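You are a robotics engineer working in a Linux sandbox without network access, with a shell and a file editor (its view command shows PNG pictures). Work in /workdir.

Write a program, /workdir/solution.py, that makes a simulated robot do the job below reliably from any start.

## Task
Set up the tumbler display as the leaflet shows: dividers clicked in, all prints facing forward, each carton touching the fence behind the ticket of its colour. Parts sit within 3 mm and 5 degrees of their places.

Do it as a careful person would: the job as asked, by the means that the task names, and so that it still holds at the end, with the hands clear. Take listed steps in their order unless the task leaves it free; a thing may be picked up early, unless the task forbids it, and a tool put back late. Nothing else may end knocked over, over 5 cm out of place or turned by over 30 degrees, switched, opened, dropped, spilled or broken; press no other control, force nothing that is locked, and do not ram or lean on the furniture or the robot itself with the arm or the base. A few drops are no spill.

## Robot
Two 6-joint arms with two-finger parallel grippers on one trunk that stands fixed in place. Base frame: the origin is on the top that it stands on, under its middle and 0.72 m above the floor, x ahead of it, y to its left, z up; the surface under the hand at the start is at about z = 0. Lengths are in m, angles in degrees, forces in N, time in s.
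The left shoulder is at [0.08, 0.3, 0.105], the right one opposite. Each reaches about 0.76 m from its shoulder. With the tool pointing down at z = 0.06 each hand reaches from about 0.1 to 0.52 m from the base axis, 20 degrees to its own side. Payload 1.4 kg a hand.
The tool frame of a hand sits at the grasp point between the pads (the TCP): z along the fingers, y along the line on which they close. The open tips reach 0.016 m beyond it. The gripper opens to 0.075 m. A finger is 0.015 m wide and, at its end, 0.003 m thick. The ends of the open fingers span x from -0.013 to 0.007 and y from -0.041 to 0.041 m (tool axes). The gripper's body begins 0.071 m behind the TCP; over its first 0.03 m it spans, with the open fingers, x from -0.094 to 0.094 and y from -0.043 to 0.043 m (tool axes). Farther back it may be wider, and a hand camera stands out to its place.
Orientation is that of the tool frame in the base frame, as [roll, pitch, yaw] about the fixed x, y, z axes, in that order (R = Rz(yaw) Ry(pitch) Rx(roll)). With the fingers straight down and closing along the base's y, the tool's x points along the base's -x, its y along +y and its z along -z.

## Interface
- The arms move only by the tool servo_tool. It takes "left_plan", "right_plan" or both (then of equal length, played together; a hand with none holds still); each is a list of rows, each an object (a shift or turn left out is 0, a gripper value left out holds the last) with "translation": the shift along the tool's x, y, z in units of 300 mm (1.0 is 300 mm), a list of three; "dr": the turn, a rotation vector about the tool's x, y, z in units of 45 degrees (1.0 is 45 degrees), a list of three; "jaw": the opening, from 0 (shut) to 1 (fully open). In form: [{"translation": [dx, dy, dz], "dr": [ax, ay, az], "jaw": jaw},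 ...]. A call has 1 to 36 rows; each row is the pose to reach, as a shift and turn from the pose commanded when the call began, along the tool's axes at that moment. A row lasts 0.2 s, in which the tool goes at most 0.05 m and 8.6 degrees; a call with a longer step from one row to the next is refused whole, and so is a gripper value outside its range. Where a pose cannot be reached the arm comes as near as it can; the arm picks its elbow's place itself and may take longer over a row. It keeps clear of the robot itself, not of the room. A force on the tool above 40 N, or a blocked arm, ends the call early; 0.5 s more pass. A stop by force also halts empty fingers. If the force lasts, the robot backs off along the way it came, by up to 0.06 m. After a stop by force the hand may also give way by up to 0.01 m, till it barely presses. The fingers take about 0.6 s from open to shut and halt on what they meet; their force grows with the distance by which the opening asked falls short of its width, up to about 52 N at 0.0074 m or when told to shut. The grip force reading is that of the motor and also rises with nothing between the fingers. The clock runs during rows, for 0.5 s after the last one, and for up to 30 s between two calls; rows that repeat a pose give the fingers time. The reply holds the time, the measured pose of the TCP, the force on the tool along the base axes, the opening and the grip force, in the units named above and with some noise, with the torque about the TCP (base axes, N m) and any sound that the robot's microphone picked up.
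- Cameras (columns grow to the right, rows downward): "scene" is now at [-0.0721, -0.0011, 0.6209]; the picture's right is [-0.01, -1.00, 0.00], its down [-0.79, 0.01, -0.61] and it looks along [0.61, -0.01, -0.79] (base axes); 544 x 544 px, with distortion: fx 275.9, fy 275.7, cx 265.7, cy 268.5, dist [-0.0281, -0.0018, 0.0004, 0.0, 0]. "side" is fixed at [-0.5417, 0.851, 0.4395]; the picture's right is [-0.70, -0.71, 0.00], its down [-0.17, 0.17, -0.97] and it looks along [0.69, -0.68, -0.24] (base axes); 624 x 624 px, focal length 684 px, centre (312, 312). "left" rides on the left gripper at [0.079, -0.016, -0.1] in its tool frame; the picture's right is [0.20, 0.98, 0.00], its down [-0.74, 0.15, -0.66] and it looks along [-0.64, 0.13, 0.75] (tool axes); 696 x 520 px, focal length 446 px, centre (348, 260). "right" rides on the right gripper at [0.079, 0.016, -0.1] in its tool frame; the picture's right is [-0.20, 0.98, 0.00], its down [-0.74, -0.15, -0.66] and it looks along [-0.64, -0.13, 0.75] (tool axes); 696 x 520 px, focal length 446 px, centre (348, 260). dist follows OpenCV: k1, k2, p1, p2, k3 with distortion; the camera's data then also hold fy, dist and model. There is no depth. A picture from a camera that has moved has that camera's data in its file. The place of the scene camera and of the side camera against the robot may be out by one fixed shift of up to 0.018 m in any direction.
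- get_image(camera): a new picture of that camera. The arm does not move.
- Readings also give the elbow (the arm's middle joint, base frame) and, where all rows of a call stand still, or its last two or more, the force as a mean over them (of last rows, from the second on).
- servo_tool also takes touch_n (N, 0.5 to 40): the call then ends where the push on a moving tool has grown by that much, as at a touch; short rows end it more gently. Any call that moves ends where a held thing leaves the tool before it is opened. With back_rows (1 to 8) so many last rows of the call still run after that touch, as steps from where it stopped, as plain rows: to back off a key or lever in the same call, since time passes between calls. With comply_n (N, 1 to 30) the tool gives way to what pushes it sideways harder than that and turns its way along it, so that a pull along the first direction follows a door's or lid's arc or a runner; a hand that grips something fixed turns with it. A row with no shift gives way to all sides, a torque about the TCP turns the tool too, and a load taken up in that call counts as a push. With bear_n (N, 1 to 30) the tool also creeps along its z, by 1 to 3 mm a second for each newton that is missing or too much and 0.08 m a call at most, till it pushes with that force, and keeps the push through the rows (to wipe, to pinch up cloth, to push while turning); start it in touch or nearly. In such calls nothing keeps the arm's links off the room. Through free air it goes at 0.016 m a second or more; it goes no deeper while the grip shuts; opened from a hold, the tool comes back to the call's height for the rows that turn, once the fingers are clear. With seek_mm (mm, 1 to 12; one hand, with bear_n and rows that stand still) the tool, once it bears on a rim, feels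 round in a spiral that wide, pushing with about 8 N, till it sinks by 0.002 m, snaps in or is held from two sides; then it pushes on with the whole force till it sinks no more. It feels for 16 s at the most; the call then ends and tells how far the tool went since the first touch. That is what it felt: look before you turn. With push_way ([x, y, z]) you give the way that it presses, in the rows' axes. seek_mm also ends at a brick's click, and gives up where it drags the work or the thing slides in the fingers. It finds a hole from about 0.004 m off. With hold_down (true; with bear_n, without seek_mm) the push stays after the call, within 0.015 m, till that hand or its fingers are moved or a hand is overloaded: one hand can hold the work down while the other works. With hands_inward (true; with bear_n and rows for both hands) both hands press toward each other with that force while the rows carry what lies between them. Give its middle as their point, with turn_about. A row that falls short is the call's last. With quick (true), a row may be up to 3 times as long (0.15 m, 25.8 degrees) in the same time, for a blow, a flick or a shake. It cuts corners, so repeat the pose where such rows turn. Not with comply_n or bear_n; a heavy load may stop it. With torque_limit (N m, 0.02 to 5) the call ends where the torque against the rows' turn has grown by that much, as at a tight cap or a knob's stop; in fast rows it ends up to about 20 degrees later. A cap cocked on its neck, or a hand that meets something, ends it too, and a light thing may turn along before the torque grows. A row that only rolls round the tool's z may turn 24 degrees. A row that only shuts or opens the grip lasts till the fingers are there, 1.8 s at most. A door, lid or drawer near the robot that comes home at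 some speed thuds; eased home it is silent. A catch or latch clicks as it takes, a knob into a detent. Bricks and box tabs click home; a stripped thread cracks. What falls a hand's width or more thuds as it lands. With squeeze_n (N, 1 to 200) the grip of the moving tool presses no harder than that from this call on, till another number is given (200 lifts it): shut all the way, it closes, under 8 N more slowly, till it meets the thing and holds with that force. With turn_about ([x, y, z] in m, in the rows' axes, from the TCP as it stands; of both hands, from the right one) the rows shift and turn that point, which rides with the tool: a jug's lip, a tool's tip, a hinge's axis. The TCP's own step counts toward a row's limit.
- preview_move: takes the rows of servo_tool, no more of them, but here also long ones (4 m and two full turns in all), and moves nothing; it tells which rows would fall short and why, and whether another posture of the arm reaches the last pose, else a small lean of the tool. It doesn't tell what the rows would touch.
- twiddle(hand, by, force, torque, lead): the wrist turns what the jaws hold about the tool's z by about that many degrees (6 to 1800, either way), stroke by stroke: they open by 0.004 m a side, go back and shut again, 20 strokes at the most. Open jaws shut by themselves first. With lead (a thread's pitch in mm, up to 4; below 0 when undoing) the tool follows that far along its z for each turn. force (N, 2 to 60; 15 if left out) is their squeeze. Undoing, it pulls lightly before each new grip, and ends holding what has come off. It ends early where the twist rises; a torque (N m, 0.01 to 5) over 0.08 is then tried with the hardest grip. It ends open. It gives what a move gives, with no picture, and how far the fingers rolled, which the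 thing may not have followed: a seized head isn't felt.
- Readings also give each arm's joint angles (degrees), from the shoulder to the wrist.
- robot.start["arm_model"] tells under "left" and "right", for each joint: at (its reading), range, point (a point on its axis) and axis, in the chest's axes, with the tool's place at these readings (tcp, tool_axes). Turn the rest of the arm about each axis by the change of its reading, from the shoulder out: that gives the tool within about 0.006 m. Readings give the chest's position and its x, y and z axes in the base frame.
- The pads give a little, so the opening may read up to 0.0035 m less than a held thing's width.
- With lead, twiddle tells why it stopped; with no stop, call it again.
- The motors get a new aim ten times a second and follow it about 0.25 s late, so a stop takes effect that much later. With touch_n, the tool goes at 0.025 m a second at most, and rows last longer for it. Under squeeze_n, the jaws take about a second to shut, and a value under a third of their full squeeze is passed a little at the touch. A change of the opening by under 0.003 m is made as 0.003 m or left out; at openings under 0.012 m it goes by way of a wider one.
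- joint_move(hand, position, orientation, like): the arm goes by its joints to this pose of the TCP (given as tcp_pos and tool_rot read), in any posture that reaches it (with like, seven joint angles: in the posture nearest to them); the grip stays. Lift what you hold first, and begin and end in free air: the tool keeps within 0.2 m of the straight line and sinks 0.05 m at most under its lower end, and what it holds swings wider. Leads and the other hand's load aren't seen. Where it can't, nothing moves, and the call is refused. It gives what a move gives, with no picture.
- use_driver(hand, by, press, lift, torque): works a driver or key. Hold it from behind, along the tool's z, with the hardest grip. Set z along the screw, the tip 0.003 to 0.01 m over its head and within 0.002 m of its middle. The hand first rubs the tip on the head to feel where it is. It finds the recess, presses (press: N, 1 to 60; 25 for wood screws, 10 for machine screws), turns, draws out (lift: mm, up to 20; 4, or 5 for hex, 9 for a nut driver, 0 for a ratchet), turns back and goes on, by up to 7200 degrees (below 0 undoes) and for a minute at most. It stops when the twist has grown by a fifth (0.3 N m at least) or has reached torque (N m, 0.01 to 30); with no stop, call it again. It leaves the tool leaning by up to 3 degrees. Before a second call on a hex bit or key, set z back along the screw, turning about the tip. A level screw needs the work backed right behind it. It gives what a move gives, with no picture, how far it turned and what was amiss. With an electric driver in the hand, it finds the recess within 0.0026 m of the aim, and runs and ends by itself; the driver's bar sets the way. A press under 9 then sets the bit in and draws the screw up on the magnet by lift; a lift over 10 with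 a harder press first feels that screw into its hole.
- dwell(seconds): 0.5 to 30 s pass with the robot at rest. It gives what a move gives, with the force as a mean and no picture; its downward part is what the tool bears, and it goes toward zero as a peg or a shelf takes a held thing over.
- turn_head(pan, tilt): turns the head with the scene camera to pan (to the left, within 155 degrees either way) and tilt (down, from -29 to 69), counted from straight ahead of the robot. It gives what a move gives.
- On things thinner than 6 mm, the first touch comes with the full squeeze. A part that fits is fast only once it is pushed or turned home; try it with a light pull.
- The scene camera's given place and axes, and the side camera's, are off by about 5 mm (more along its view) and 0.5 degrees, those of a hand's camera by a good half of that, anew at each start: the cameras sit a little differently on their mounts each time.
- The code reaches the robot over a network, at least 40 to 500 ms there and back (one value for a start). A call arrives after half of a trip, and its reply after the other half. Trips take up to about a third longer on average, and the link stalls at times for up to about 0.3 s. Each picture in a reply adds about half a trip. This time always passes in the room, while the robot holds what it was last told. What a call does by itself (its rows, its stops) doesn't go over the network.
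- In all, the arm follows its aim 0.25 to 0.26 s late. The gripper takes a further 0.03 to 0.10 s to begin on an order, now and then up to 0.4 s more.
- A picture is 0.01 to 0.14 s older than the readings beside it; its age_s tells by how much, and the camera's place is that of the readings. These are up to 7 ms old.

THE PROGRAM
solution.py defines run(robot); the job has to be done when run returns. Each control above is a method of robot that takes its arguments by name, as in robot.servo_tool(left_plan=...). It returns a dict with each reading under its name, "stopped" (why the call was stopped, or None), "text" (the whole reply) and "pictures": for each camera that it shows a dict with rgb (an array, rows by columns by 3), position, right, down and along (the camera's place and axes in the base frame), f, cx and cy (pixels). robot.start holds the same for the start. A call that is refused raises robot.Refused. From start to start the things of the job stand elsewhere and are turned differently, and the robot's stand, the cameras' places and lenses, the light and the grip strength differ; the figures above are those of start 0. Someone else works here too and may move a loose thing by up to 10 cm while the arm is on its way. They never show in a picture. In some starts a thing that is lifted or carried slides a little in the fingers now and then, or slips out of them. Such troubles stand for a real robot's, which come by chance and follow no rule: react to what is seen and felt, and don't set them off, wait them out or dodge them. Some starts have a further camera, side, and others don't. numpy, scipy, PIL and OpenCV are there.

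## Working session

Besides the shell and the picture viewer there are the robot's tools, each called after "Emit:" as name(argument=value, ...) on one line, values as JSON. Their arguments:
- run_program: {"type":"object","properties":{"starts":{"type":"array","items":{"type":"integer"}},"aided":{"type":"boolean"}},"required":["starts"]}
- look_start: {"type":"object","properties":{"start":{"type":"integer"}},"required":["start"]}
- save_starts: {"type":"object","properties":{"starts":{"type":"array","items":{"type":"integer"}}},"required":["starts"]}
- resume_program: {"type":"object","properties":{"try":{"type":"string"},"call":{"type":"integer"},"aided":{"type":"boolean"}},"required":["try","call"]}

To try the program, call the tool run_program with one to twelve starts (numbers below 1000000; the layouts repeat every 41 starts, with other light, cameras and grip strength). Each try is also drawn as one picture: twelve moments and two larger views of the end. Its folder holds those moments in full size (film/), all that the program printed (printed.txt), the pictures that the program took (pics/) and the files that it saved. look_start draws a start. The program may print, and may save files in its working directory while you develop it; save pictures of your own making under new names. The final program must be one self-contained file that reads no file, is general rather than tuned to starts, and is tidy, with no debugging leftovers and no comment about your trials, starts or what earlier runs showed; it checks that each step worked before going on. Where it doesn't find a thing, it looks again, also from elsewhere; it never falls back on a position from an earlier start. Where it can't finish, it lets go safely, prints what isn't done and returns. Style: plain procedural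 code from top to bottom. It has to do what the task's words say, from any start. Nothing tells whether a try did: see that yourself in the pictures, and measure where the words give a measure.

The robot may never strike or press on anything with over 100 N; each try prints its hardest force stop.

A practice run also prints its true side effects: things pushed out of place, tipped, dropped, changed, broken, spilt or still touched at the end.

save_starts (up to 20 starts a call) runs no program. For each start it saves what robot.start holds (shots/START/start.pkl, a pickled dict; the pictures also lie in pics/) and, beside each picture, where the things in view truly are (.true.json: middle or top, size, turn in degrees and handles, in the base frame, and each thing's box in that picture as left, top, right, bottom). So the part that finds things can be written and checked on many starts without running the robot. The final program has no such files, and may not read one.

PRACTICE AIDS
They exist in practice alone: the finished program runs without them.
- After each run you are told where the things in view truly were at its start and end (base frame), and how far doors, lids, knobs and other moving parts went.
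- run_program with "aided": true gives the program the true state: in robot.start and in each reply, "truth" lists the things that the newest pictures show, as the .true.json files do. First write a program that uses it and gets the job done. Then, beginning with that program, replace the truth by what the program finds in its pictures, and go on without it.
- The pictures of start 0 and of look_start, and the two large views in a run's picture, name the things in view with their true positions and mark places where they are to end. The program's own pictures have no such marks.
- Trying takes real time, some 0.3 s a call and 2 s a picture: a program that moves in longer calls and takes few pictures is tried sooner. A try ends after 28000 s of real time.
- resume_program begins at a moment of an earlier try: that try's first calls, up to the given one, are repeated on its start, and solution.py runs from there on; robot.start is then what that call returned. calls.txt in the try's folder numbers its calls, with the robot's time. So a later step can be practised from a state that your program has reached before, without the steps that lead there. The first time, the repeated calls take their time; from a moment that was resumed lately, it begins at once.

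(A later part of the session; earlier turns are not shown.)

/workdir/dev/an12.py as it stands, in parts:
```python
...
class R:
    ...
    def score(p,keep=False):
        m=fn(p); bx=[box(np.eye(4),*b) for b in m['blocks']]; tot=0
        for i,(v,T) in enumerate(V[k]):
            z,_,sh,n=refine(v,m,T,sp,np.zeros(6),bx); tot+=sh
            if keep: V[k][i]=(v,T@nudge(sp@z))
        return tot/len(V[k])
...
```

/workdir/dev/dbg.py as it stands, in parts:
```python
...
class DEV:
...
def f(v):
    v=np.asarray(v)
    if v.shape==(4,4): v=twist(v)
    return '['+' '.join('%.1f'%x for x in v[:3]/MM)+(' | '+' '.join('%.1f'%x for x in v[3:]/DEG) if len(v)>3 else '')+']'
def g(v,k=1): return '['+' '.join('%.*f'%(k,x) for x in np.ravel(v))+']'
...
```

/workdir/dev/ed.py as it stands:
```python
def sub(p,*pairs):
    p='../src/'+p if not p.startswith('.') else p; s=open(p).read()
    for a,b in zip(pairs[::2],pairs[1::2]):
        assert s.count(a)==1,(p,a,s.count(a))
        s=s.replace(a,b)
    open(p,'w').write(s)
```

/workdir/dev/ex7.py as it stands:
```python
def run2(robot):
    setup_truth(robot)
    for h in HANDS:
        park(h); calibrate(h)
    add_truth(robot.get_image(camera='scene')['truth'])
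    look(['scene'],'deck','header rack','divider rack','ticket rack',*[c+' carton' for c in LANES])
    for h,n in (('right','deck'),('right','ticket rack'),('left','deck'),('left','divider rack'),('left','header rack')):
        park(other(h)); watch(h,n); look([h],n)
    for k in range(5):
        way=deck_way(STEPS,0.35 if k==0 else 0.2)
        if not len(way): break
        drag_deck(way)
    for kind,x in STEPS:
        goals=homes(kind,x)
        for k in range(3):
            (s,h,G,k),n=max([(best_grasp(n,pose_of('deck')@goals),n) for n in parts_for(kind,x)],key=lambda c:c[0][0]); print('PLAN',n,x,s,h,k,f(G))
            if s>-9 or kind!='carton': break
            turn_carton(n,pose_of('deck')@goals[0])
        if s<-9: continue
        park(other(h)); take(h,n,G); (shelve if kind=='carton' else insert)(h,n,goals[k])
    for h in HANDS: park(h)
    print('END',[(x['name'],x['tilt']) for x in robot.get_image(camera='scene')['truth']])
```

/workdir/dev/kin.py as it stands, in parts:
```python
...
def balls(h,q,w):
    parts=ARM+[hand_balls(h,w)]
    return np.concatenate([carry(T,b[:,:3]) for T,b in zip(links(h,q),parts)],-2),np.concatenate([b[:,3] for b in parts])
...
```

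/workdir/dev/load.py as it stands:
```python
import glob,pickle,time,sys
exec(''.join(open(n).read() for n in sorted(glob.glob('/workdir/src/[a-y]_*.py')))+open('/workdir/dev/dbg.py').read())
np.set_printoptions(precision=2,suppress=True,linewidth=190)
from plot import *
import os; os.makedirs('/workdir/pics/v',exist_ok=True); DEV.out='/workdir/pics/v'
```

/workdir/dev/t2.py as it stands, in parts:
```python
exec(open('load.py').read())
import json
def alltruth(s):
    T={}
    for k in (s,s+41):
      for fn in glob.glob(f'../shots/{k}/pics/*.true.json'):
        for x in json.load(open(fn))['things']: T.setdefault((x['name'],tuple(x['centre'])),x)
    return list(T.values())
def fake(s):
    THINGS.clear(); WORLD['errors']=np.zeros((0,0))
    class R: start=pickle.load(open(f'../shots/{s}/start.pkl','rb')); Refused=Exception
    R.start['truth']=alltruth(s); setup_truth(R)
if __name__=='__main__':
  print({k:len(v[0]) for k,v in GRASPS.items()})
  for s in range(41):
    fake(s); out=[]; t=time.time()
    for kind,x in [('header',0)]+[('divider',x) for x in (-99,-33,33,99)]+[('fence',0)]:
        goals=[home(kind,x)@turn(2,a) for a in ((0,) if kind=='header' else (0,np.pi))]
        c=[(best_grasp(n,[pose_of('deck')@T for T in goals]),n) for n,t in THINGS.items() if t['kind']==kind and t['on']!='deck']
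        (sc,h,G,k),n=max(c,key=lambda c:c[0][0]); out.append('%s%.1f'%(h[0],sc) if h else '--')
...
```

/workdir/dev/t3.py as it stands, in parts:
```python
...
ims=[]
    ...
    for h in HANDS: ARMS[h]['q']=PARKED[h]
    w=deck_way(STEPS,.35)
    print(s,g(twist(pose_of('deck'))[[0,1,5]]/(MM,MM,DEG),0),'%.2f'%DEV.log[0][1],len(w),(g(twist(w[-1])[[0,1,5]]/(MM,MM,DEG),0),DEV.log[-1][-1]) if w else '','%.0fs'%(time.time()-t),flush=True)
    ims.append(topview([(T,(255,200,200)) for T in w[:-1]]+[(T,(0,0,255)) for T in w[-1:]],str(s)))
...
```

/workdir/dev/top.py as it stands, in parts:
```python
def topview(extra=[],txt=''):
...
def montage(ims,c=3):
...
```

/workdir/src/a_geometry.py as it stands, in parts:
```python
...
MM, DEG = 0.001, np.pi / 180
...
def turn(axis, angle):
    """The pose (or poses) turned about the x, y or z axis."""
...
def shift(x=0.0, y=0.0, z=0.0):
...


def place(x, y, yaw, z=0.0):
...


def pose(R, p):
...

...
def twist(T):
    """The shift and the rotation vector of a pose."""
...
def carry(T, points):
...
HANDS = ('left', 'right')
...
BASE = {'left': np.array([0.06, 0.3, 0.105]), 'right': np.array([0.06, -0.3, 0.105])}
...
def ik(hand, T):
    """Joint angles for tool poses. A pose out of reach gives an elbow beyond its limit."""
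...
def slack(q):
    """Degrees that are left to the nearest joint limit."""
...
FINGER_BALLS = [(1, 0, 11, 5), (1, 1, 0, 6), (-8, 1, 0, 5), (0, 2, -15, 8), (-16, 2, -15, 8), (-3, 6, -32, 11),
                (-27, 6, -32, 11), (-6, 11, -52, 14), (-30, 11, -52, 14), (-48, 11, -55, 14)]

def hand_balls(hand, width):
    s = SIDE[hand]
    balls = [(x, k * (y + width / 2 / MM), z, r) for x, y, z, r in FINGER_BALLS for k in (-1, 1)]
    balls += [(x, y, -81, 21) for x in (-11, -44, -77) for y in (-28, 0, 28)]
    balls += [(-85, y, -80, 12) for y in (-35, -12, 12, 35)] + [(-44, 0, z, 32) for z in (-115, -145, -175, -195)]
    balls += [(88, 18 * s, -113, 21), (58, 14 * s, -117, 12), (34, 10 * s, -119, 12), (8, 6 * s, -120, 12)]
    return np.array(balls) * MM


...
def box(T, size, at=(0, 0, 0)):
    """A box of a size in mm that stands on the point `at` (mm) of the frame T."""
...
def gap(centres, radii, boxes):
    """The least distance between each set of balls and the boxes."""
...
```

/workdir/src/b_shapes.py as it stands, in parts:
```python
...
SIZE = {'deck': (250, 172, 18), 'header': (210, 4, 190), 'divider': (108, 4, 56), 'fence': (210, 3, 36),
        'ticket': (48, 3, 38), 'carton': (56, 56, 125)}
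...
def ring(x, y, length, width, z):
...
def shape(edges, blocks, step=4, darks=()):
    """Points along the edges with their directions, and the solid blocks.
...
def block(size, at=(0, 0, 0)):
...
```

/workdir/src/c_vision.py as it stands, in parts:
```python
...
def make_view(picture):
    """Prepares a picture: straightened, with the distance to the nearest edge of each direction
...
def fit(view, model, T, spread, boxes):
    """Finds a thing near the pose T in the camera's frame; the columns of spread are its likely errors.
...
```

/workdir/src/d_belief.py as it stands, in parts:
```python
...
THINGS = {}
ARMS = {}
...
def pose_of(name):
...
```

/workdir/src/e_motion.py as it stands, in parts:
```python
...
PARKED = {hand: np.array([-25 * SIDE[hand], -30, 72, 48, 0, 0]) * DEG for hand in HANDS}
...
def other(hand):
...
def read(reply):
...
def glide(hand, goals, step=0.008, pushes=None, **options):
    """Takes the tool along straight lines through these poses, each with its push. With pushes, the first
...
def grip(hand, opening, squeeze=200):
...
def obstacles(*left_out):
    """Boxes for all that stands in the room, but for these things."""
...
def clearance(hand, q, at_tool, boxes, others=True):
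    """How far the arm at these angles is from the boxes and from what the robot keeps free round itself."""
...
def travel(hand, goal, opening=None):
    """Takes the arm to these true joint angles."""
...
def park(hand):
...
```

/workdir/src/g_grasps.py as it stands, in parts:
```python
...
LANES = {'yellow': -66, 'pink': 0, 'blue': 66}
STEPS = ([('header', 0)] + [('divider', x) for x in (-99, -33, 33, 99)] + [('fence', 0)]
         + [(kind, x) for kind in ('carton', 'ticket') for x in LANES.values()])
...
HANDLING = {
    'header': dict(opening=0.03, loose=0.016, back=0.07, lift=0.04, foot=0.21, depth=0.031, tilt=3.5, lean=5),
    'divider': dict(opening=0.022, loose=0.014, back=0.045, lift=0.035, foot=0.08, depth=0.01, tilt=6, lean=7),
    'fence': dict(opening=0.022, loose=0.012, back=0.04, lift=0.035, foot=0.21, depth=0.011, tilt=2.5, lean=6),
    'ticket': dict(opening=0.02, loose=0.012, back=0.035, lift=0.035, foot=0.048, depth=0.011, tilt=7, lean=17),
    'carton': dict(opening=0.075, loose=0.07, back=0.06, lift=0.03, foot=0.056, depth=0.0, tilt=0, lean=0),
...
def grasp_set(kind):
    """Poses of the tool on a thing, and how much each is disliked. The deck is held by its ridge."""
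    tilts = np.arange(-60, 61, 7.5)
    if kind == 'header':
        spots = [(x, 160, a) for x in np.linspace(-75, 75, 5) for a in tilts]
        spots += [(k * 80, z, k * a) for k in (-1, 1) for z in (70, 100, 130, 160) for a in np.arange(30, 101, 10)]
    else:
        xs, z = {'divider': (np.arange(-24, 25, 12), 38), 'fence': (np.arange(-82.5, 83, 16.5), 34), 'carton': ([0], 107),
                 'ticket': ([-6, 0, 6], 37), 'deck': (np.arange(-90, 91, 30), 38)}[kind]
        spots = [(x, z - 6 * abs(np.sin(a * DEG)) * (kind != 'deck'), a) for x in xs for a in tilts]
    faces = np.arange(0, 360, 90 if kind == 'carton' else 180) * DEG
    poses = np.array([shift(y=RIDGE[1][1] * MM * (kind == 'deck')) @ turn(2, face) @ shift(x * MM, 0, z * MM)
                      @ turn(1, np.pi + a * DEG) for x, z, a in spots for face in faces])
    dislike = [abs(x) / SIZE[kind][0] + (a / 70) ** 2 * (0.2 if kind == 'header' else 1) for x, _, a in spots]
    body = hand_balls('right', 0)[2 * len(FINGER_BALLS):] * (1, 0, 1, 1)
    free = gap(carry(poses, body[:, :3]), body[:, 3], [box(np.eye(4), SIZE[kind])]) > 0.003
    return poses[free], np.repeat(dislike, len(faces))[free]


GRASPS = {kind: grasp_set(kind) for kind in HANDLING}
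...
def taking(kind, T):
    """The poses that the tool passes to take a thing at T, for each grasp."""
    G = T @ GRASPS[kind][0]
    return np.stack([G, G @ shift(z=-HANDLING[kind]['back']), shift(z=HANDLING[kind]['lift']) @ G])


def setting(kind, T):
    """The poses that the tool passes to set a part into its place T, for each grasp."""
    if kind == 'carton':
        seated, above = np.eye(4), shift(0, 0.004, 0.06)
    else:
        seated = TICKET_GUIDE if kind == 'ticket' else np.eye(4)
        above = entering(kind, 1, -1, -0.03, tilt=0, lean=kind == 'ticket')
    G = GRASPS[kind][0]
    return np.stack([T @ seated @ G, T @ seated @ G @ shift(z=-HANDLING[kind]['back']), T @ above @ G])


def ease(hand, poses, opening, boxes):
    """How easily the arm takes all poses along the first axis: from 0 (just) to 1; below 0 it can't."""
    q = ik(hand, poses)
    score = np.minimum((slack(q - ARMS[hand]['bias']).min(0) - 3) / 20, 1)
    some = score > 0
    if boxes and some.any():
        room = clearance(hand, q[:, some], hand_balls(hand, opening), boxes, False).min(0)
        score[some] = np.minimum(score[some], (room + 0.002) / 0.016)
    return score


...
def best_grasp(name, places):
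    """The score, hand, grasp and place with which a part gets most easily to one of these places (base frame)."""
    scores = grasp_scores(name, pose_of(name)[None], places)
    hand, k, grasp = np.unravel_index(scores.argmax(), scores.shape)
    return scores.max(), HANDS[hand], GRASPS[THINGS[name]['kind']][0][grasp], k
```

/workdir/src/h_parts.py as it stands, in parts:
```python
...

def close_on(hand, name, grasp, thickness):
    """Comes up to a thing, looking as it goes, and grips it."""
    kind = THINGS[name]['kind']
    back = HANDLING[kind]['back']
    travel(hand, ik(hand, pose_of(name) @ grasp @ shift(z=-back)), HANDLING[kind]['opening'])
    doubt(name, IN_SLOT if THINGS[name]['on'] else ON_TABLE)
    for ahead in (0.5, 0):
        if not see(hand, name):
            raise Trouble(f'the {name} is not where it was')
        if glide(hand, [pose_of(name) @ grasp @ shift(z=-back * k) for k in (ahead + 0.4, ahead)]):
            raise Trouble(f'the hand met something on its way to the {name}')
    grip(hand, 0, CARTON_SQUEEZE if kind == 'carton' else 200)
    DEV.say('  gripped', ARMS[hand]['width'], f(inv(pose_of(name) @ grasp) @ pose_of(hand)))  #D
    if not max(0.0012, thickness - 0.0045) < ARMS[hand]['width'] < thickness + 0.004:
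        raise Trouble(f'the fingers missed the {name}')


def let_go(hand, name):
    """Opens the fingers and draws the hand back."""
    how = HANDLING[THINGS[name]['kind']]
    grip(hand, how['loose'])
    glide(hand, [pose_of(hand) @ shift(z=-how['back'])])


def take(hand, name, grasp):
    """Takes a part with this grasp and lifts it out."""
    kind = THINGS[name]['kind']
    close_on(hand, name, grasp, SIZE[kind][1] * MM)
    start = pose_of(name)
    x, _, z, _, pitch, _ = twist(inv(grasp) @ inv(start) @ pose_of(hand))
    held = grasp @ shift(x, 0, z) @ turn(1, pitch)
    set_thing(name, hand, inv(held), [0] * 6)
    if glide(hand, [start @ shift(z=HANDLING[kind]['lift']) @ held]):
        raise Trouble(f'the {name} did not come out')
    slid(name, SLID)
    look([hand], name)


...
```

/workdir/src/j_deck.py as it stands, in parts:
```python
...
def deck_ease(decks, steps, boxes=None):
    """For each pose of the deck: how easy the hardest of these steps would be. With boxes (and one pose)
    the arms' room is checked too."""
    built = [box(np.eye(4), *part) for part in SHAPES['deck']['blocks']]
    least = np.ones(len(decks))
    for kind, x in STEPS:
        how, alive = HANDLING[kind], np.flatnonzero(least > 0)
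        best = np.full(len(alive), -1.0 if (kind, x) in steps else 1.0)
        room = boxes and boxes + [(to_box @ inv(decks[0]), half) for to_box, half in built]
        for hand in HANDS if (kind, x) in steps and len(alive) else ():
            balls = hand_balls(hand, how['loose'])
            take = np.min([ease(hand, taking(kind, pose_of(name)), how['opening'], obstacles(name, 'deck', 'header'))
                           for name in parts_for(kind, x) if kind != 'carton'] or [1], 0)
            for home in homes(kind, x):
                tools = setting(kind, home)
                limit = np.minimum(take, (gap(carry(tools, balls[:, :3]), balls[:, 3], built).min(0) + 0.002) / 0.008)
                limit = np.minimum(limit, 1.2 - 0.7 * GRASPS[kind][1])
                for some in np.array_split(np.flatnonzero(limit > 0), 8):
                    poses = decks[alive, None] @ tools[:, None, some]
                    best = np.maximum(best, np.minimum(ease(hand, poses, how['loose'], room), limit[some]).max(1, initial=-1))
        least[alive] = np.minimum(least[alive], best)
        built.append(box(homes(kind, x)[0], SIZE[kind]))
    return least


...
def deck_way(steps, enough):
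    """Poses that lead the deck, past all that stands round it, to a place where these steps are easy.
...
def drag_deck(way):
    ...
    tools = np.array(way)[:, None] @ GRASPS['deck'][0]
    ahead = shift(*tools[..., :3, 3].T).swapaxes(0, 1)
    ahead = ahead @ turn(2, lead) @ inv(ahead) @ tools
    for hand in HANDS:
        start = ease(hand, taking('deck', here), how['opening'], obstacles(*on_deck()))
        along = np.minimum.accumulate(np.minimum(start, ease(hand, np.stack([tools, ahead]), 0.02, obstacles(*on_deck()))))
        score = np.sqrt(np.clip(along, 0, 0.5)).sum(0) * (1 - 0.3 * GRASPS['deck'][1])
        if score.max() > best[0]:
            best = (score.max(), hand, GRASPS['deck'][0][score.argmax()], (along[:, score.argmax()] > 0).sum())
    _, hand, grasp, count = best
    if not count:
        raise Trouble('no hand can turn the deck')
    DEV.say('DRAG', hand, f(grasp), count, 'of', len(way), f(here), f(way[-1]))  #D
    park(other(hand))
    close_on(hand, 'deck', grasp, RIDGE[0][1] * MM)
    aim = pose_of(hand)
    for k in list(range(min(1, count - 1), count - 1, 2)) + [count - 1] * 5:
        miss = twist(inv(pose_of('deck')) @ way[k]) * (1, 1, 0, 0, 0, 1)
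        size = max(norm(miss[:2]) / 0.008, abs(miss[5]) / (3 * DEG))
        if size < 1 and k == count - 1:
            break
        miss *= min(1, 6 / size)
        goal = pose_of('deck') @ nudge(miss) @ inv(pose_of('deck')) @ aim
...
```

```bash
cd /workdir/dev; python3 - <<'E'
from ed import sub
sub('g_grasps.py',
"""    \"\"\"Poses of the tool on a thing, and how much each is disliked. The deck is held by its ridge.\"\"\"""",
"""    \"\"\"Poses of the tool on a thing, how much each is disliked, and the way back from it in the tool's axes.
    The deck is held by its ridge.\"\"\"""",
"for z in (70, 100, 130, 160) for a in np.arange(30, 101, 10)]","for z in (70, 100, 130, 160) for a in np.arange(25, 101, 10)]",
"""    return poses[free], np.repeat(dislike, len(faces))[free]
""","""    away = np.tile([0, 0, -HANDLING[kind]['back']], (len(poses), 1))
    aside = (kind == 'header') & (np.abs(poses[:, 0, 3]) > 0.078)
    away[aside] = poses[aside, 0, :3] * np.sign(poses[aside, :1, 3]) * 0.055
    return poses[free], np.repeat(dislike, len(faces))[free], shift(*away[free].T)
""",
"back=0.07, lift=0.04,","back=0.06, lift=0.027,",
"G @ shift(z=-HANDLING[kind]['back']), shift(z=","G @ GRASPS[kind][2], shift(z=",
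"T @ seated @ G @ shift(z=-HANDLING[kind]['back']),","T @ seated @ G @ GRASPS[kind][2],",
"""    score = np.minimum((slack(q - ARMS[hand]['bias']).min(0) - 3) / 20, 1)
""","""    score = np.minimum((slack(q - ARMS[hand]['bias']).min(0) - 1) / 20, 1)
""",
"""        room = clearance(hand, q[:, some], hand_balls(hand, opening), boxes, False).min(0)
        score[some] = np.minimum(score[some], (room + 0.002) / 0.016)
    return score
""","""        fingers, body = np.split(hand_balls(hand, opening), [FINGERS])
        room = clearance(hand, q[:, some], body, boxes, False, fingers).min(0)
        score[some] = np.minimum(score[some], room / 0.015)
    return score
""",
"[2 * len(FINGER_BALLS):]","[FINGERS:]",
"return scores.max(), HANDS[hand], GRASPS[THINGS[name]['kind']][0][grasp], k","return scores.max(), HANDS[hand], grasp, k")
sub('g_grasps.py',"""        fingers, body = np.split(hand_balls(hand, opening), [FINGERS])
        room = clearance(hand, q[:, some], body, boxes, False, fingers).min(0)
        score[some] = np.minimum(score[some], room / 0.015)
""","""        balls = hand_balls(hand, opening)
        body = clearance(hand, q[:, some], balls[FINGERS:], boxes, False) / 0.015
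        fingers = (gap(carry(poses[:, some], balls[:FINGERS, :3]), balls[:FINGERS, 3], boxes) + 0.002) / 0.005
        score[some] = np.minimum(score[some], np.minimum(body, fingers).min(0))
""")
sub('a_geometry.py',"\n\n\ndef hand_balls","\nFINGERS = 2 * len(FINGER_BALLS)\n\n\ndef hand_balls")
sub('j_deck.py',"""                limit = np.minimum(take, (gap(carry(tools, balls[:, :3]), balls[:, 3], built).min(0) + 0.002) / 0.008)
""","""                limit = np.minimum(take, gap(carry(tools, balls[FINGERS:, :3]), balls[FINGERS:, 3], built).min(0) / 0.015)
""","GRASPS['deck'][0][score.argmax()], (along","score.argmax(), (along",
"""    _, hand, grasp, count = best
""","""    _, hand, chosen, count = best
""","""    park(other(hand))
    close_on(hand, 'deck', grasp,""","""    park(other(hand))
    grasp = close_on(hand, 'deck', chosen,""","f(grasp), count","chosen, count")
sub('h_parts.py','''def close_on(hand, name, grasp, thickness):
    """Comes up to a thing, looking as it goes, and grips it."""
    kind = THINGS[name]['kind']
    back = HANDLING[kind]['back']
    travel(hand, ik(hand, pose_of(name) @ grasp @ shift(z=-back)), HANDLING[kind]['opening'])''',
'''def close_on(hand, name, chosen, thickness):
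    """Comes up to a thing, looking as it goes, and grips it with the chosen grasp. Gives that grasp's pose."""
    kind = THINGS[name]['kind']
    grasp, _, away = (part[chosen] for part in GRASPS[kind])
    ARMS[hand]['away'] = away
    travel(hand, ik(hand, pose_of(name) @ grasp @ away), HANDLING[kind]['opening'])''',
"grasp @ shift(z=-back * k) for k","grasp @ shift(*away[:3, 3] * k) for k",
"""missed the {name}')
""","""missed the {name}')
    return grasp
""",
"""    how = HANDLING[THINGS[name]['kind']]
    grip(hand, how['loose'])
    glide(hand, [pose_of(hand) @ shift(z=-how['back'])])""","""    grip(hand, HANDLING[THINGS[name]['kind']]['loose'])
    glide(hand, [pose_of(hand) @ ARMS[hand]['away']])""",
"def take(hand, name, grasp):","def take(hand, name, chosen):","    close_on(hand, name, grasp, SIZE","    grasp = close_on(hand, name, chosen, SIZE")
sub('./ex7.py',"s,h,k,f(G))","s,h,k,f(GRASPS[kind][0][G]))")
sub('./t3.py',"    w=deck_way(STEPS,.35)\n","""    w=deck_way(STEPS,.35); n=0
    while not w and DEV.log[0][1]<=0 and n<3:
        c=min([c for c in THINGS if 'carton' in c],key=lambda c:norm(pose_of(c)[:2,3]-pose_of('deck')[:2,3])); THINGS[c]['at']=place(.42-.1*n,-.72,0); n+=1; DEV.log=[]; w=deck_way(STEPS,.35)
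    print('moved',n,end=' ')
""")
E
timeout 570 python3 t3.py
```

```text
moved 0 0 [279 31 -168] -0.46 5 ('[259 11 -118]', '[0.73 0.73 5.73 0.04]') 1s
moved 0 1 [335 -71 -161] -0.92 6 ('[355 -91 -101]', '[0.33 0.33 6.73 0.05]') 2s
moved 0 2 [265 -278 15] -1.00 9 ('[305 -258 -75]', '[0.59 0.11 24.34 0.02]') 2s
moved 3 3 [311 -156 -84] -0.51 0  7s
moved 3 4 [234 -127 163] -1.00 0  2s
moved 3 5 [287 101 41] -1.00 0  2s
moved 3 6 [280 -102 -59] -1.00 0  3s
moved 0 7 [242 31 -158] -0.04 5 ('[322 31 -108]', '[0.61 0.61 8.20 0.02]') 1s
moved 0 8 [305 -28 160] -1.00 8 ('[305 -8 -120]', '[0.77 0.77 8.41 0.04]') 1s
moved 0 9 [303 16 -5] -1.00 10 ('[263 16 -105]', '[0.76 0.76 12.55 0.05]') 1s
moved 0 10 [333 18 13] -1.00 12 ('[273 18 -107]', '[0.56 0.56 13.28 0.04]') 1s
moved 1 11 [384 -189 76] -1.00 7 ('[384 -169 6]', '[0.43 0.43 7.41 0.05]') 2s
moved 3 12 [361 43 140] -1.00 9 ('[321 -37 -130]', '[0.60 0.45 11.29 0.05]') 11s
moved 0 13 [366 6 -171] -0.46 4 ('[346 6 -131]', '[0.72 0.72 4.41 0.04]') 1s
moved 0 14 [337 -209 73] -1.00 12 ('[317 -189 -47]', '[0.23 0.23 13.31 0.04]') 1s
moved 0 15 [302 -273 -21] -0.17 3 ('[322 -233 -51]', '[0.19 0.35 4.19 0.03]') 3s
moved 3 16 [244 -114 -22] -0.13 0  4s
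moved 0 17 [265 -250 -91] -0.23 2 ('[285 -250 -71]', '[0.64 0.11 2.41 0.04]') 2s
moved 3 18 [234 -198 -79] -0.02 0  3s
moved 3 19 [310 -246 84] -1.00 16 ('[290 -266 -76]', '[0.35 0.09 29.17 0.04]') 5s
moved 2 20 [296 -67 -9] -1.00 9 ('[376 -87 -99]', '[0.41 0.41 10.97 0.05]') 2s
moved 0 21 [215 10 -117] -0.21 2 ('[255 10 -107]', '[0.77 0.77 2.41 0.05]') 1s
moved 0 22 [379 -225 178] -0.03 18 ('[339 -185 -2]', '[0.45 0.30 19.46 0.07]') 4s
moved 3 23 [308 3 -16] -1.00 0  1s
moved 3 24 [267 -133 -36] -1.00 0  3s
moved 0 25 [243 -137 96] -1.00 10 ('[403 -117 6]', '[0.43 0.35 14.08 0.03]') 1s
moved 0 26 [329 25 76] -1.00 15 ('[349 5 -134]', '[0.72 0.72 16.56 0.05]') 1s
moved 0 27 [331 1 97] -1.00 14 ('[351 1 -123]', '[0.73 0.73 14.91 0.03]') 1s
moved 0 28 [327 16 -160] -0.11 4 ('[367 16 -120]', '[0.45 0.45 4.83 0.03]') 2s
moved 0 29 [323 -32 -3] -1.00 11 ('[323 8 -113]', '[0.77 0.77 11.83 0.04]') 1s
moved 1 30 [289 -101 145] -1.00 10 ('[329 -101 -115]', '[0.41 0.41 10.83 0.05]') 1s
moved 0 31 [298 14 -10] -1.00 9 ('[318 -6 -100]', '[0.36 0.36 9.73 0.06]') 1s
moved 0 32 [337 -226 -163] -1.00 16 ('[337 -186 -3]', '[0.48 0.36 28.07 0.04]') 3s
moved 3 33 [343 -3 -64] -1.00 0  2s
moved 0 34 [284 -245 26] -1.00 6 ('[324 -225 -34]', '[0.35 0.35 7.55 0.03]') 1s
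moved 0 35 [274 4 -47] -1.00 6 ('[274 4 -107]', '[0.70 0.70 6.00 0.05]') 1s
moved 0 36 [307 20 -29] -1.00 8 ('[307 0 -109]', '[0.74 0.74 8.41 0.05]') 1s
moved 0 37 [323 -242 -25] 0.25 0  2s
moved 0 38 [317 2 20] -1.00 14 ('[377 -18 -120]', '[0.68 0.68 15.56 0.05]') 1s
moved 0 39 [392 -219 -73] -1.00 8 ('[412 -159 7]', '[0.49 0.45 9.56 0.05]') 1s
moved 0 40 [262 -209 104] -1.00 11 ('[322 -129 4]', '[0.52 0.30 14.24 0.02]') 2s
```

```bash
cd /workdir/dev; cat > t7.py <<'E'
exec(open('t2.py').read().split("if __name__")[0]); exec(open('top.py').read())
print([x for x in alltruth(23) if 'leaf' in x['name']]); print(set(x['name'] for s in range(41) for x in alltruth(s)))
ims=[]
for s in (3,4,5,18,23,33):
    fake(s)
    for h in HANDS: ARMS[h]['q']=PARKED[h]
    ims.append(topview([],str(s)))
    for i,c in enumerate(LANES): THINGS[c+' carton']['at']=place(.42-.1*i,-.72,0)
    x,y,yaw=np.mgrid[.2:.43:.02,-.3:.15:.02,0:360:10]; D=place(x.ravel(),y.ravel(),yaw.ravel()*DEG)
    rim = shape(ring(0, 0, *SIZE['deck'][:2], 10), [], 15)['points']; boxes=obstacles('deck')
    D=D[gap(carry(D, rim), 0, boxes[1:] + [box(shift(*BASE[hand][:2]), (170, 170, 100)) for hand in HANDS])>.015]
    E=np.array([deck_ease(D,[st]) for st in STEPS])
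    print(s,len(D),(E>0).sum(1),'all',(E.min(0)>0).sum(),'w/o header',(E[1:].min(0)>.2).sum(),'plates',(E[:6].min(0)>.2).sum())
    for k in np.argsort(-E.min(0))[:3]: print('   ',f(D[k]),g(E[:,k],1),g([deck_ease(D[k][None],[st],boxes)[0] for st in STEPS],1))
montage(ims)
E
python3 t7.py
```

```text
[{'name': 'leaflet', 'centre': [0.627, -0.137, 0.133], 'size': [0.42, 0.193, 0.265], 'yaw': -84.0, 'tilt': 0, 'foot_top_z': [0.0, 0.265], 'box': [429, 256, 624, 624]}]
{'little tumbler carton', 'front fence', 'display deck', 'yellow price ticket', 'leaflet', 'tumbler shipping case', 'blue price ticket', 'lane divider', 'header board', 'pink price ticket'}
3 690 [196 284 262 230 220 690 690 690 690 427 432 490] all 5 w/o header 1 plates 76
    [240.0 -80.0 0.0 | 0.0 0.0 180.0] [0.3 0.3 0.3 0.3 0.3 0.8 1.0 1.0 1.0 0.1 0.1 0.3] [0.3 0.3 0.3 0.3 0.3 0.8 1.0 0.7 0.0 0.1 0.1 0.0]
    [280.0 -120.0 0.0 | 0.0 0.0 170.0] [0.5 0.3 0.3 0.3 0.3 0.6 1.0 1.0 1.0 0.1 0.1 0.3] [0.5 0.1 0.3 0.3 0.3 0.6 1.0 0.9 0.7 0.1 0.1 0.3]
    [200.0 -80.0 0.0 | -0.0 -0.0 -170.0] [0.2 0.3 0.3 0.3 0.3 0.8 1.0 1.0 1.0 0.1 0.3 0.4] [0.2 0.3 0.3 0.3 0.3 0.8 1.0 0.6 0.2 0.1 0.3 -0.1]
4 318 [ 31 135 118  98 102 318 318 318 318 201 205 226] all 0 w/o header 1 plates 2
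    [300.0 -180.0 0.0 | -0.0 -0.0 -100.0] [-0.4 0.3 0.3 -0.1 -0.5 0.6 1.0 1.0 1.0 0.0 -0.1 0.7] [-0.4 0.3 0.3 -0.1 -0.5 0.6 1.0 0.9 0.1 0.0 -0.1 -0.4]
    [280.0 -180.0 0.0 | -0.0 -0.0 -100.0] [-0.5 0.3 0.3 0.1 -0.5 0.6 1.0 0.9 0.8 0.0 -0.3 0.7] [-0.5 0.3 0.3 0.1 -0.5 0.6 1.0 0.9 0.0 0.0 -0.3 -0.1]
    [300.0 -200.0 0.0 | -0.0 -0.0 -100.0] [-0.5 0.3 0.3 -0.5 -0.5 0.6 1.0 1.0 1.0 0.0 0.1 0.8] [-0.5 0.3 0.3 -0.5 -0.5 0.5 1.0 0.9 -0.0 0.0 -0.0 -0.0]
5 2536 [   0 1709 1699 1643 1509 2481 2536 2536 2468 1627 1611 1352] all 0 w/o header 651 plates 0
    [200.0 0.0 0.0 | 0.0 0.0 30.0] [-1.0 -0.5 -0.5 -0.5 -0.5 0.8 1.0 1.0 0.8 0.6 0.9 -0.0] [-1.0 -0.5 -0.5 -0.5 -0.5 0.8 0.9 1.0 0.8 0.6 0.9 -0.0]
    [200.0 0.0 0.0 | 0.0 0.0 40.0] [-1.0 -0.6 -0.5 -0.4 -0.3 0.8 1.0 1.0 0.9 0.6 0.9 -0.5] [-1.0 -0.6 -0.5 -0.4 -0.3 0.8 1.0 1.0 0.9 0.6 0.9 -0.5]
    [200.0 0.0 0.0 | -0.0 -0.0 -150.0] [-1.0 0.9 0.9 0.9 0.9 0.8 1.0 1.0 1.0 0.7 0.7 0.8] [-1.0 0.9 0.9 0.9 -0.1 0.8 1.0 0.4 0.2 0.6 0.3 0.7]
18 222 [ 99  65  37  20  18 222 222 222 222  94 131 114] all 0 w/o header 0 plates 0
    [260.0 -300.0 0.0 | -0.0 -0.0 -90.0] [0.2 0.2 -0.5 -0.5 -0.5 0.6 0.9 1.0 0.9 0.6 0.7 0.8] [0.2 -0.5 -0.5 -0.5 -0.5 0.6 0.9 0.4 -0.1 -0.2 -0.4 0.8]
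    [260.0 -260.0 0.0 | -0.0 -0.0 -90.0] [0.4 0.4 -0.5 -0.5 -0.5 0.6 1.0 0.9 0.9 0.3 0.6 0.7] [-0.2 0.2 -0.5 -0.5 -0.5 0.6 1.0 0.8 -0.1 -0.1 -0.3 0.5]
    [260.0 -260.0 0.0 | 0.0 0.0 -80.0] [0.4 0.2 -0.5 -0.5 -0.5 0.6 1.0 1.0 0.9 0.6 0.7 0.8] [0.4 -0.0 -0.5 -0.5 -0.5 0.6 1.0 0.8 -0.1 -0.2 -0.3 0.8]
23 2062 [   0 1264 1257 1218 1137 2021 2062 2062 2060 1549 1464 1356] all 0 w/o header 456 plates 0
    [200.0 -80.0 0.0 | 0.0 0.0 0.0] [-1.0 -1.0 -1.0 -1.0 -1.0 0.6 1.0 1.0 1.0 0.9 0.9 0.9] [-1.0 -1.0 -1.0 -1.0 -1.0 0.6 0.9 0.4 0.8 0.9 0.9 0.9]
    [200.0 -80.0 0.0 | 0.0 0.0 10.0] [-1.0 -1.0 -1.0 -1.0 -1.0 0.6 0.7 0.8 0.8 0.9 0.9 0.9] [-1.0 -1.0 -1.0 -1.0 -1.0 0.6 0.7 0.8 0.8 0.9 0.9 0.9]
    [200.0 -80.0 0.0 | 0.0 0.0 60.0] [-1.0 -1.0 -1.0 -1.0 -0.5 0.6 1.0 1.0 1.0 0.8 0.8 0.6] [-1.0 -1.0 -1.0 -1.0 -0.5 0.6 1.0 1.0 1.0 0.8 0.8 0.6]
33 2456 [   0 1438 1414 1367 1283 2411 2456 2456 2452 1810 1707 1596] all 0 w/o header 513 plates 0
    [200.0 -80.0 0.0 | 0.0 0.0 0.0] [-1.0 -1.0 -1.0 -1.0 -1.0 0.6 1.0 1.0 1.0 0.9 0.9 0.9] [-1.0 -1.0 -1.0 -1.0 -1.0 0.6 0.9 0.4 0.8 0.9 0.9 0.9]
    [200.0 -80.0 0.0 | 0.0 0.0 10.0] [-1.0 -1.0 -1.0 -1.0 -1.0 0.6 0.7 0.8 0.8 0.9 0.9 0.9] [-1.0 -1.0 -1.0 -1.0 -1.0 0.6 0.7 0.8 0.8 0.9 0.9 0.9]
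    [200.0 -80.0 0.0 | 0.0 0.0 60.0] [-1.0 -1.0 -1.0 -1.0 -0.5 0.6 1.0 1.0 1.0 0.8 0.8 0.6] [-1.0 -1.0 -1.0 -1.0 -0.5 0.6 1.0 1.0 1.0 0.8 0.8 0.6]
```

```bash
cd /workdir; python3 - <<'E'
import cv2,numpy as np,glob
fs=[f for s in (3,4,18,23,33,5,24,0,1,2,7,8) for f in glob.glob(f'shots/{s}/pics/000_side.png')][:4]; print(fs)
ims=[cv2.imread(f)[120:520] for f in fs]
cv2.imwrite('pics/b.png',np.vstack([np.hstack(ims[:2]),np.hstack(ims[2:])]))
E
```

```text
['shots/3/pics/000_side.png', 'shots/4/pics/000_side.png', 'shots/18/pics/000_side.png', 'shots/23/pics/000_side.png']
```

View /workdir/pics/b.png

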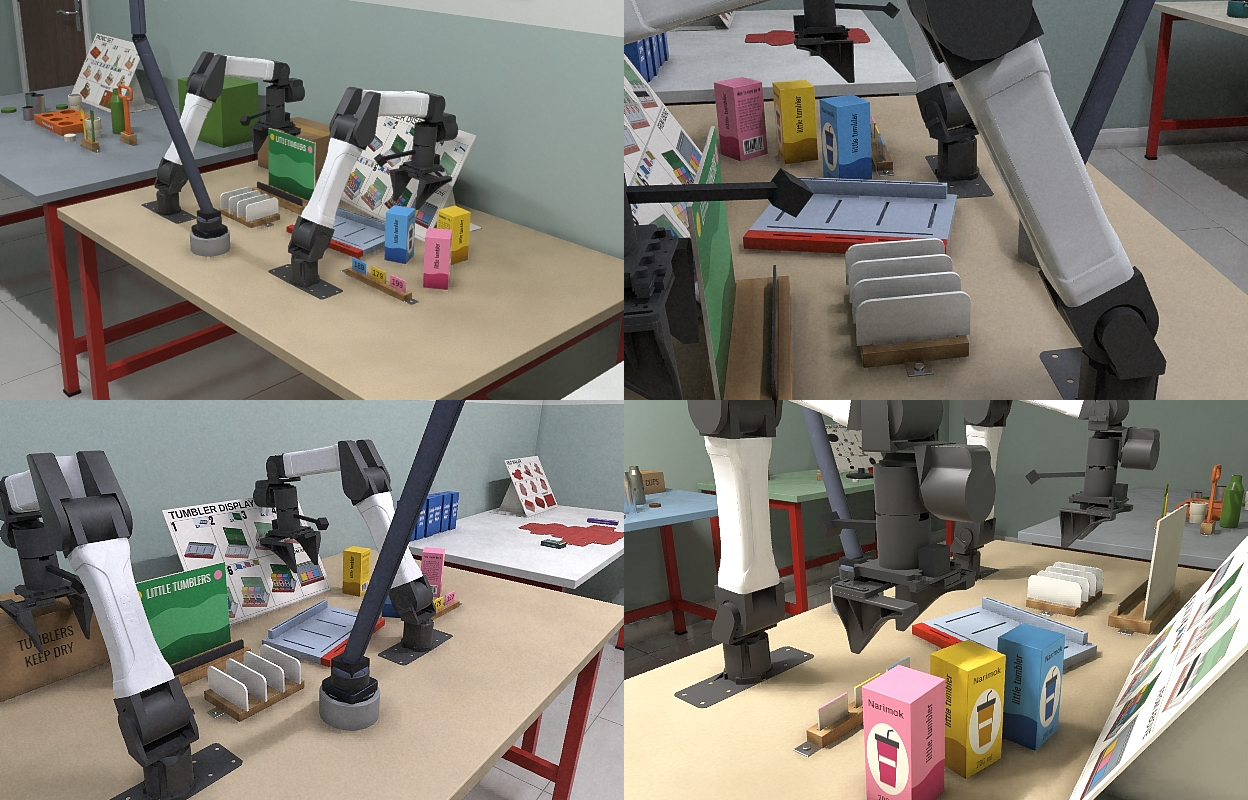

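```bash
cd /workdir/dev; python3 - <<'E'
import pickle
m=pickle.load(open('/workdir/shots/5/start.pkl','rb'))['arm_model']
print({k:(v if k!='left' and k!='right' else 0) for k,v in m.items()}); r=m['right']; print([(k,[j['range'] for j in v] if isinstance(v,list) and isinstance(v[0],dict) else 0) for k,v in r.items()])
E
cat > an22.py <<'E'
exec(open('t2.py').read().split("if __name__")[0])
ims=[]
for s in (3,18,23,0):
    fake(s); L=[x for x in alltruth(s) if 'leaf' in x['name']][0]; T=place(*L['centre'][:2],L['yaw']*DEG)
    st=pickle.load(open(f'../shots/{s}/start.pkl','rb')); v=make_view(st['pictures']['scene']); best=[]
    for y0 in (-96,-80,-65):
      for lean in (22,26,30,34):
        m=block((420,2,265/np.cos(lean*DEG))); X=inv(v['T'])@T@shift(y=y0*MM)@turn(0,-lean*DEG); S=np.diag([6*MM]*3+[.6*DEG,.6*DEG,.6*DEG])
        z,info,sh,ct=fit(v,m,X,S,[box(np.eye(4),*m['blocks'][0])]); best.append((round(sh,2),y0,lean,f(S@z)))
    print(s,sorted(best)[-2:]); print([ (x['centre'],x['size'],x['yaw']) for x in alltruth(s) if 'case' in x['name']], g(pose_of('header')[:2,3],3))
E
python3 an22.py; python3 - <<'E'
exec(open('t2.py').read().split("if __name__")[0])
for s in range(41):
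    fake(s); H=inv(pose_of('header rack'))
    for x in alltruth(s):
        if 'case' in x['name']: print(s,f(H@place(*x['centre'][:2],x['yaw']*DEG)),x['size'])
L=[]
for s in range(41):
    fake(s)
    if 'leaflet' in THINGS: L.append(twist(inv(pose_of('header rack'))@pose_of('leaflet'))[[0,1,5]]/(MM,MM,DEG))
print(len(L),np.min(L,0),np.max(L,0))
E
```

```text
{'left': 0, 'right': 0}
[('at', 0), ('range', 0), ('point', 0), ('axis', 0), ('slides', 0), ('tcp', 0), ('tool_axes', 0)]
3 [(np.float64(0.74), -80, 30, '[-2.4 2.7 -13.2 | 0.1 -0.2 0.0]'), (np.float64(0.79), -96, 30, '[3.7 -9.5 -6.4 | 0.2 -0.1 0.1]')]
[([0.6, 0.36, 0.068], [0.24, 0.18, 0.135], -87.0)] [0.384 0.150]
18 [(np.float64(0.76), -65, 30, '[9.5 -14.2 -15.0 | -0.0 0.8 0.3]'), (np.float64(0.77), -80, 34, '[10.0 22.0 -15.1 | -0.4 0.6 -0.3]')]
[([0.55, 0.31, 0.068], [0.24, 0.18, 0.135], -87.0)] [0.334 0.100]
23 [(np.float64(0.84), -96, 34, '[7.3 14.8 -8.3 | -0.3 0.7 -0.1]'), (np.float64(0.85), -96, 30, '[7.2 -6.5 -0.5 | -0.1 0.6 0.5]')]
[] [0.484 0.300]
0 [(np.float64(0.85), -65, 30, '[-3.7 -13.3 -4.5 | -0.0 -0.3 0.4]'), (np.float64(0.86), -80, 30, '[-4.6 -3.9 2.7 | -0.2 -0.3 0.4]')]
[] [0.484 0.300]
1 [-210.0 216.0 0.0 | 0.0 0.0 3.0] [0.24, 0.18, 0.135]
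2 [-210.0 216.0 0.0 | 0.0 0.0 3.0] [0.24, 0.18, 0.135]
3 [-210.0 216.0 0.0 | 0.0 0.0 3.0] [0.24, 0.18, 0.135]
4 [-210.0 216.0 0.0 | 0.0 0.0 3.0] [0.24, 0.18, 0.135]
6 [-210.0 216.0 0.0 | 0.0 0.0 3.0] [0.24, 0.18, 0.135]
9 [-210.0 216.0 0.0 | 0.0 0.0 3.0] [0.24, 0.18, 0.135]
11 [-210.0 216.0 0.0 | 0.0 0.0 3.0] [0.24, 0.18, 0.135]
14 [-210.0 216.0 0.0 | 0.0 0.0 3.0] [0.24, 0.18, 0.135]
15 [-210.0 216.0 0.0 | 0.0 0.0 3.0] [0.24, 0.18, 0.135]
16 [-210.0 216.0 0.0 | 0.0 0.0 3.0] [0.24, 0.18, 0.135]
17 [-210.0 216.0 0.0 | 0.0 0.0 3.0] [0.24, 0.18, 0.135]
18 [-210.0 216.0 0.0 | 0.0 0.0 3.0] [0.24, 0.18, 0.135]
19 [-210.0 216.0 0.0 | 0.0 0.0 3.0] [0.24, 0.18, 0.135]
20 [-210.0 216.0 0.0 | 0.0 0.0 3.0] [0.24, 0.18, 0.135]
21 [-210.0 216.0 0.0 | 0.0 0.0 3.0] [0.24, 0.18, 0.135]
22 [-210.0 216.0 0.0 | 0.0 0.0 3.0] [0.24, 0.18, 0.135]
24 [-210.0 216.0 0.0 | 0.0 0.0 3.0] [0.24, 0.18, 0.135]
25 [-210.0 216.0 0.0 | 0.0 0.0 3.0] [0.24, 0.18, 0.135]
27 [-210.0 216.0 0.0 | 0.0 0.0 3.0] [0.24, 0.18, 0.135]
30 [-210.0 216.0 0.0 | 0.0 0.0 3.0] [0.24, 0.18, 0.135]
31 [-210.0 216.0 0.0 | 0.0 0.0 3.0] [0.24, 0.18, 0.135]
32 [-210.0 216.0 0.0 | 0.0 0.0 3.0] [0.24, 0.18, 0.135]
33 [-210.0 216.0 0.0 | 0.0 0.0 3.0] [0.24, 0.18, 0.135]
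34 [-210.0 216.0 0.0 | 0.0 0.0 3.0] [0.24, 0.18, 0.135]
37 [-210.0 216.0 0.0 | 0.0 0.0 3.0] [0.24, 0.18, 0.135]
39 [-210.0 216.0 0.0 | 0.0 0.0 3.0] [0.24, 0.18, 0.135]
40 [-210.0 216.0 0.0 | 0.0 0.0 3.0] [0.24, 0.18, 0.135]
36 [275.47  38.05 -12.  ] [540.63 128.22  13.  ]
```

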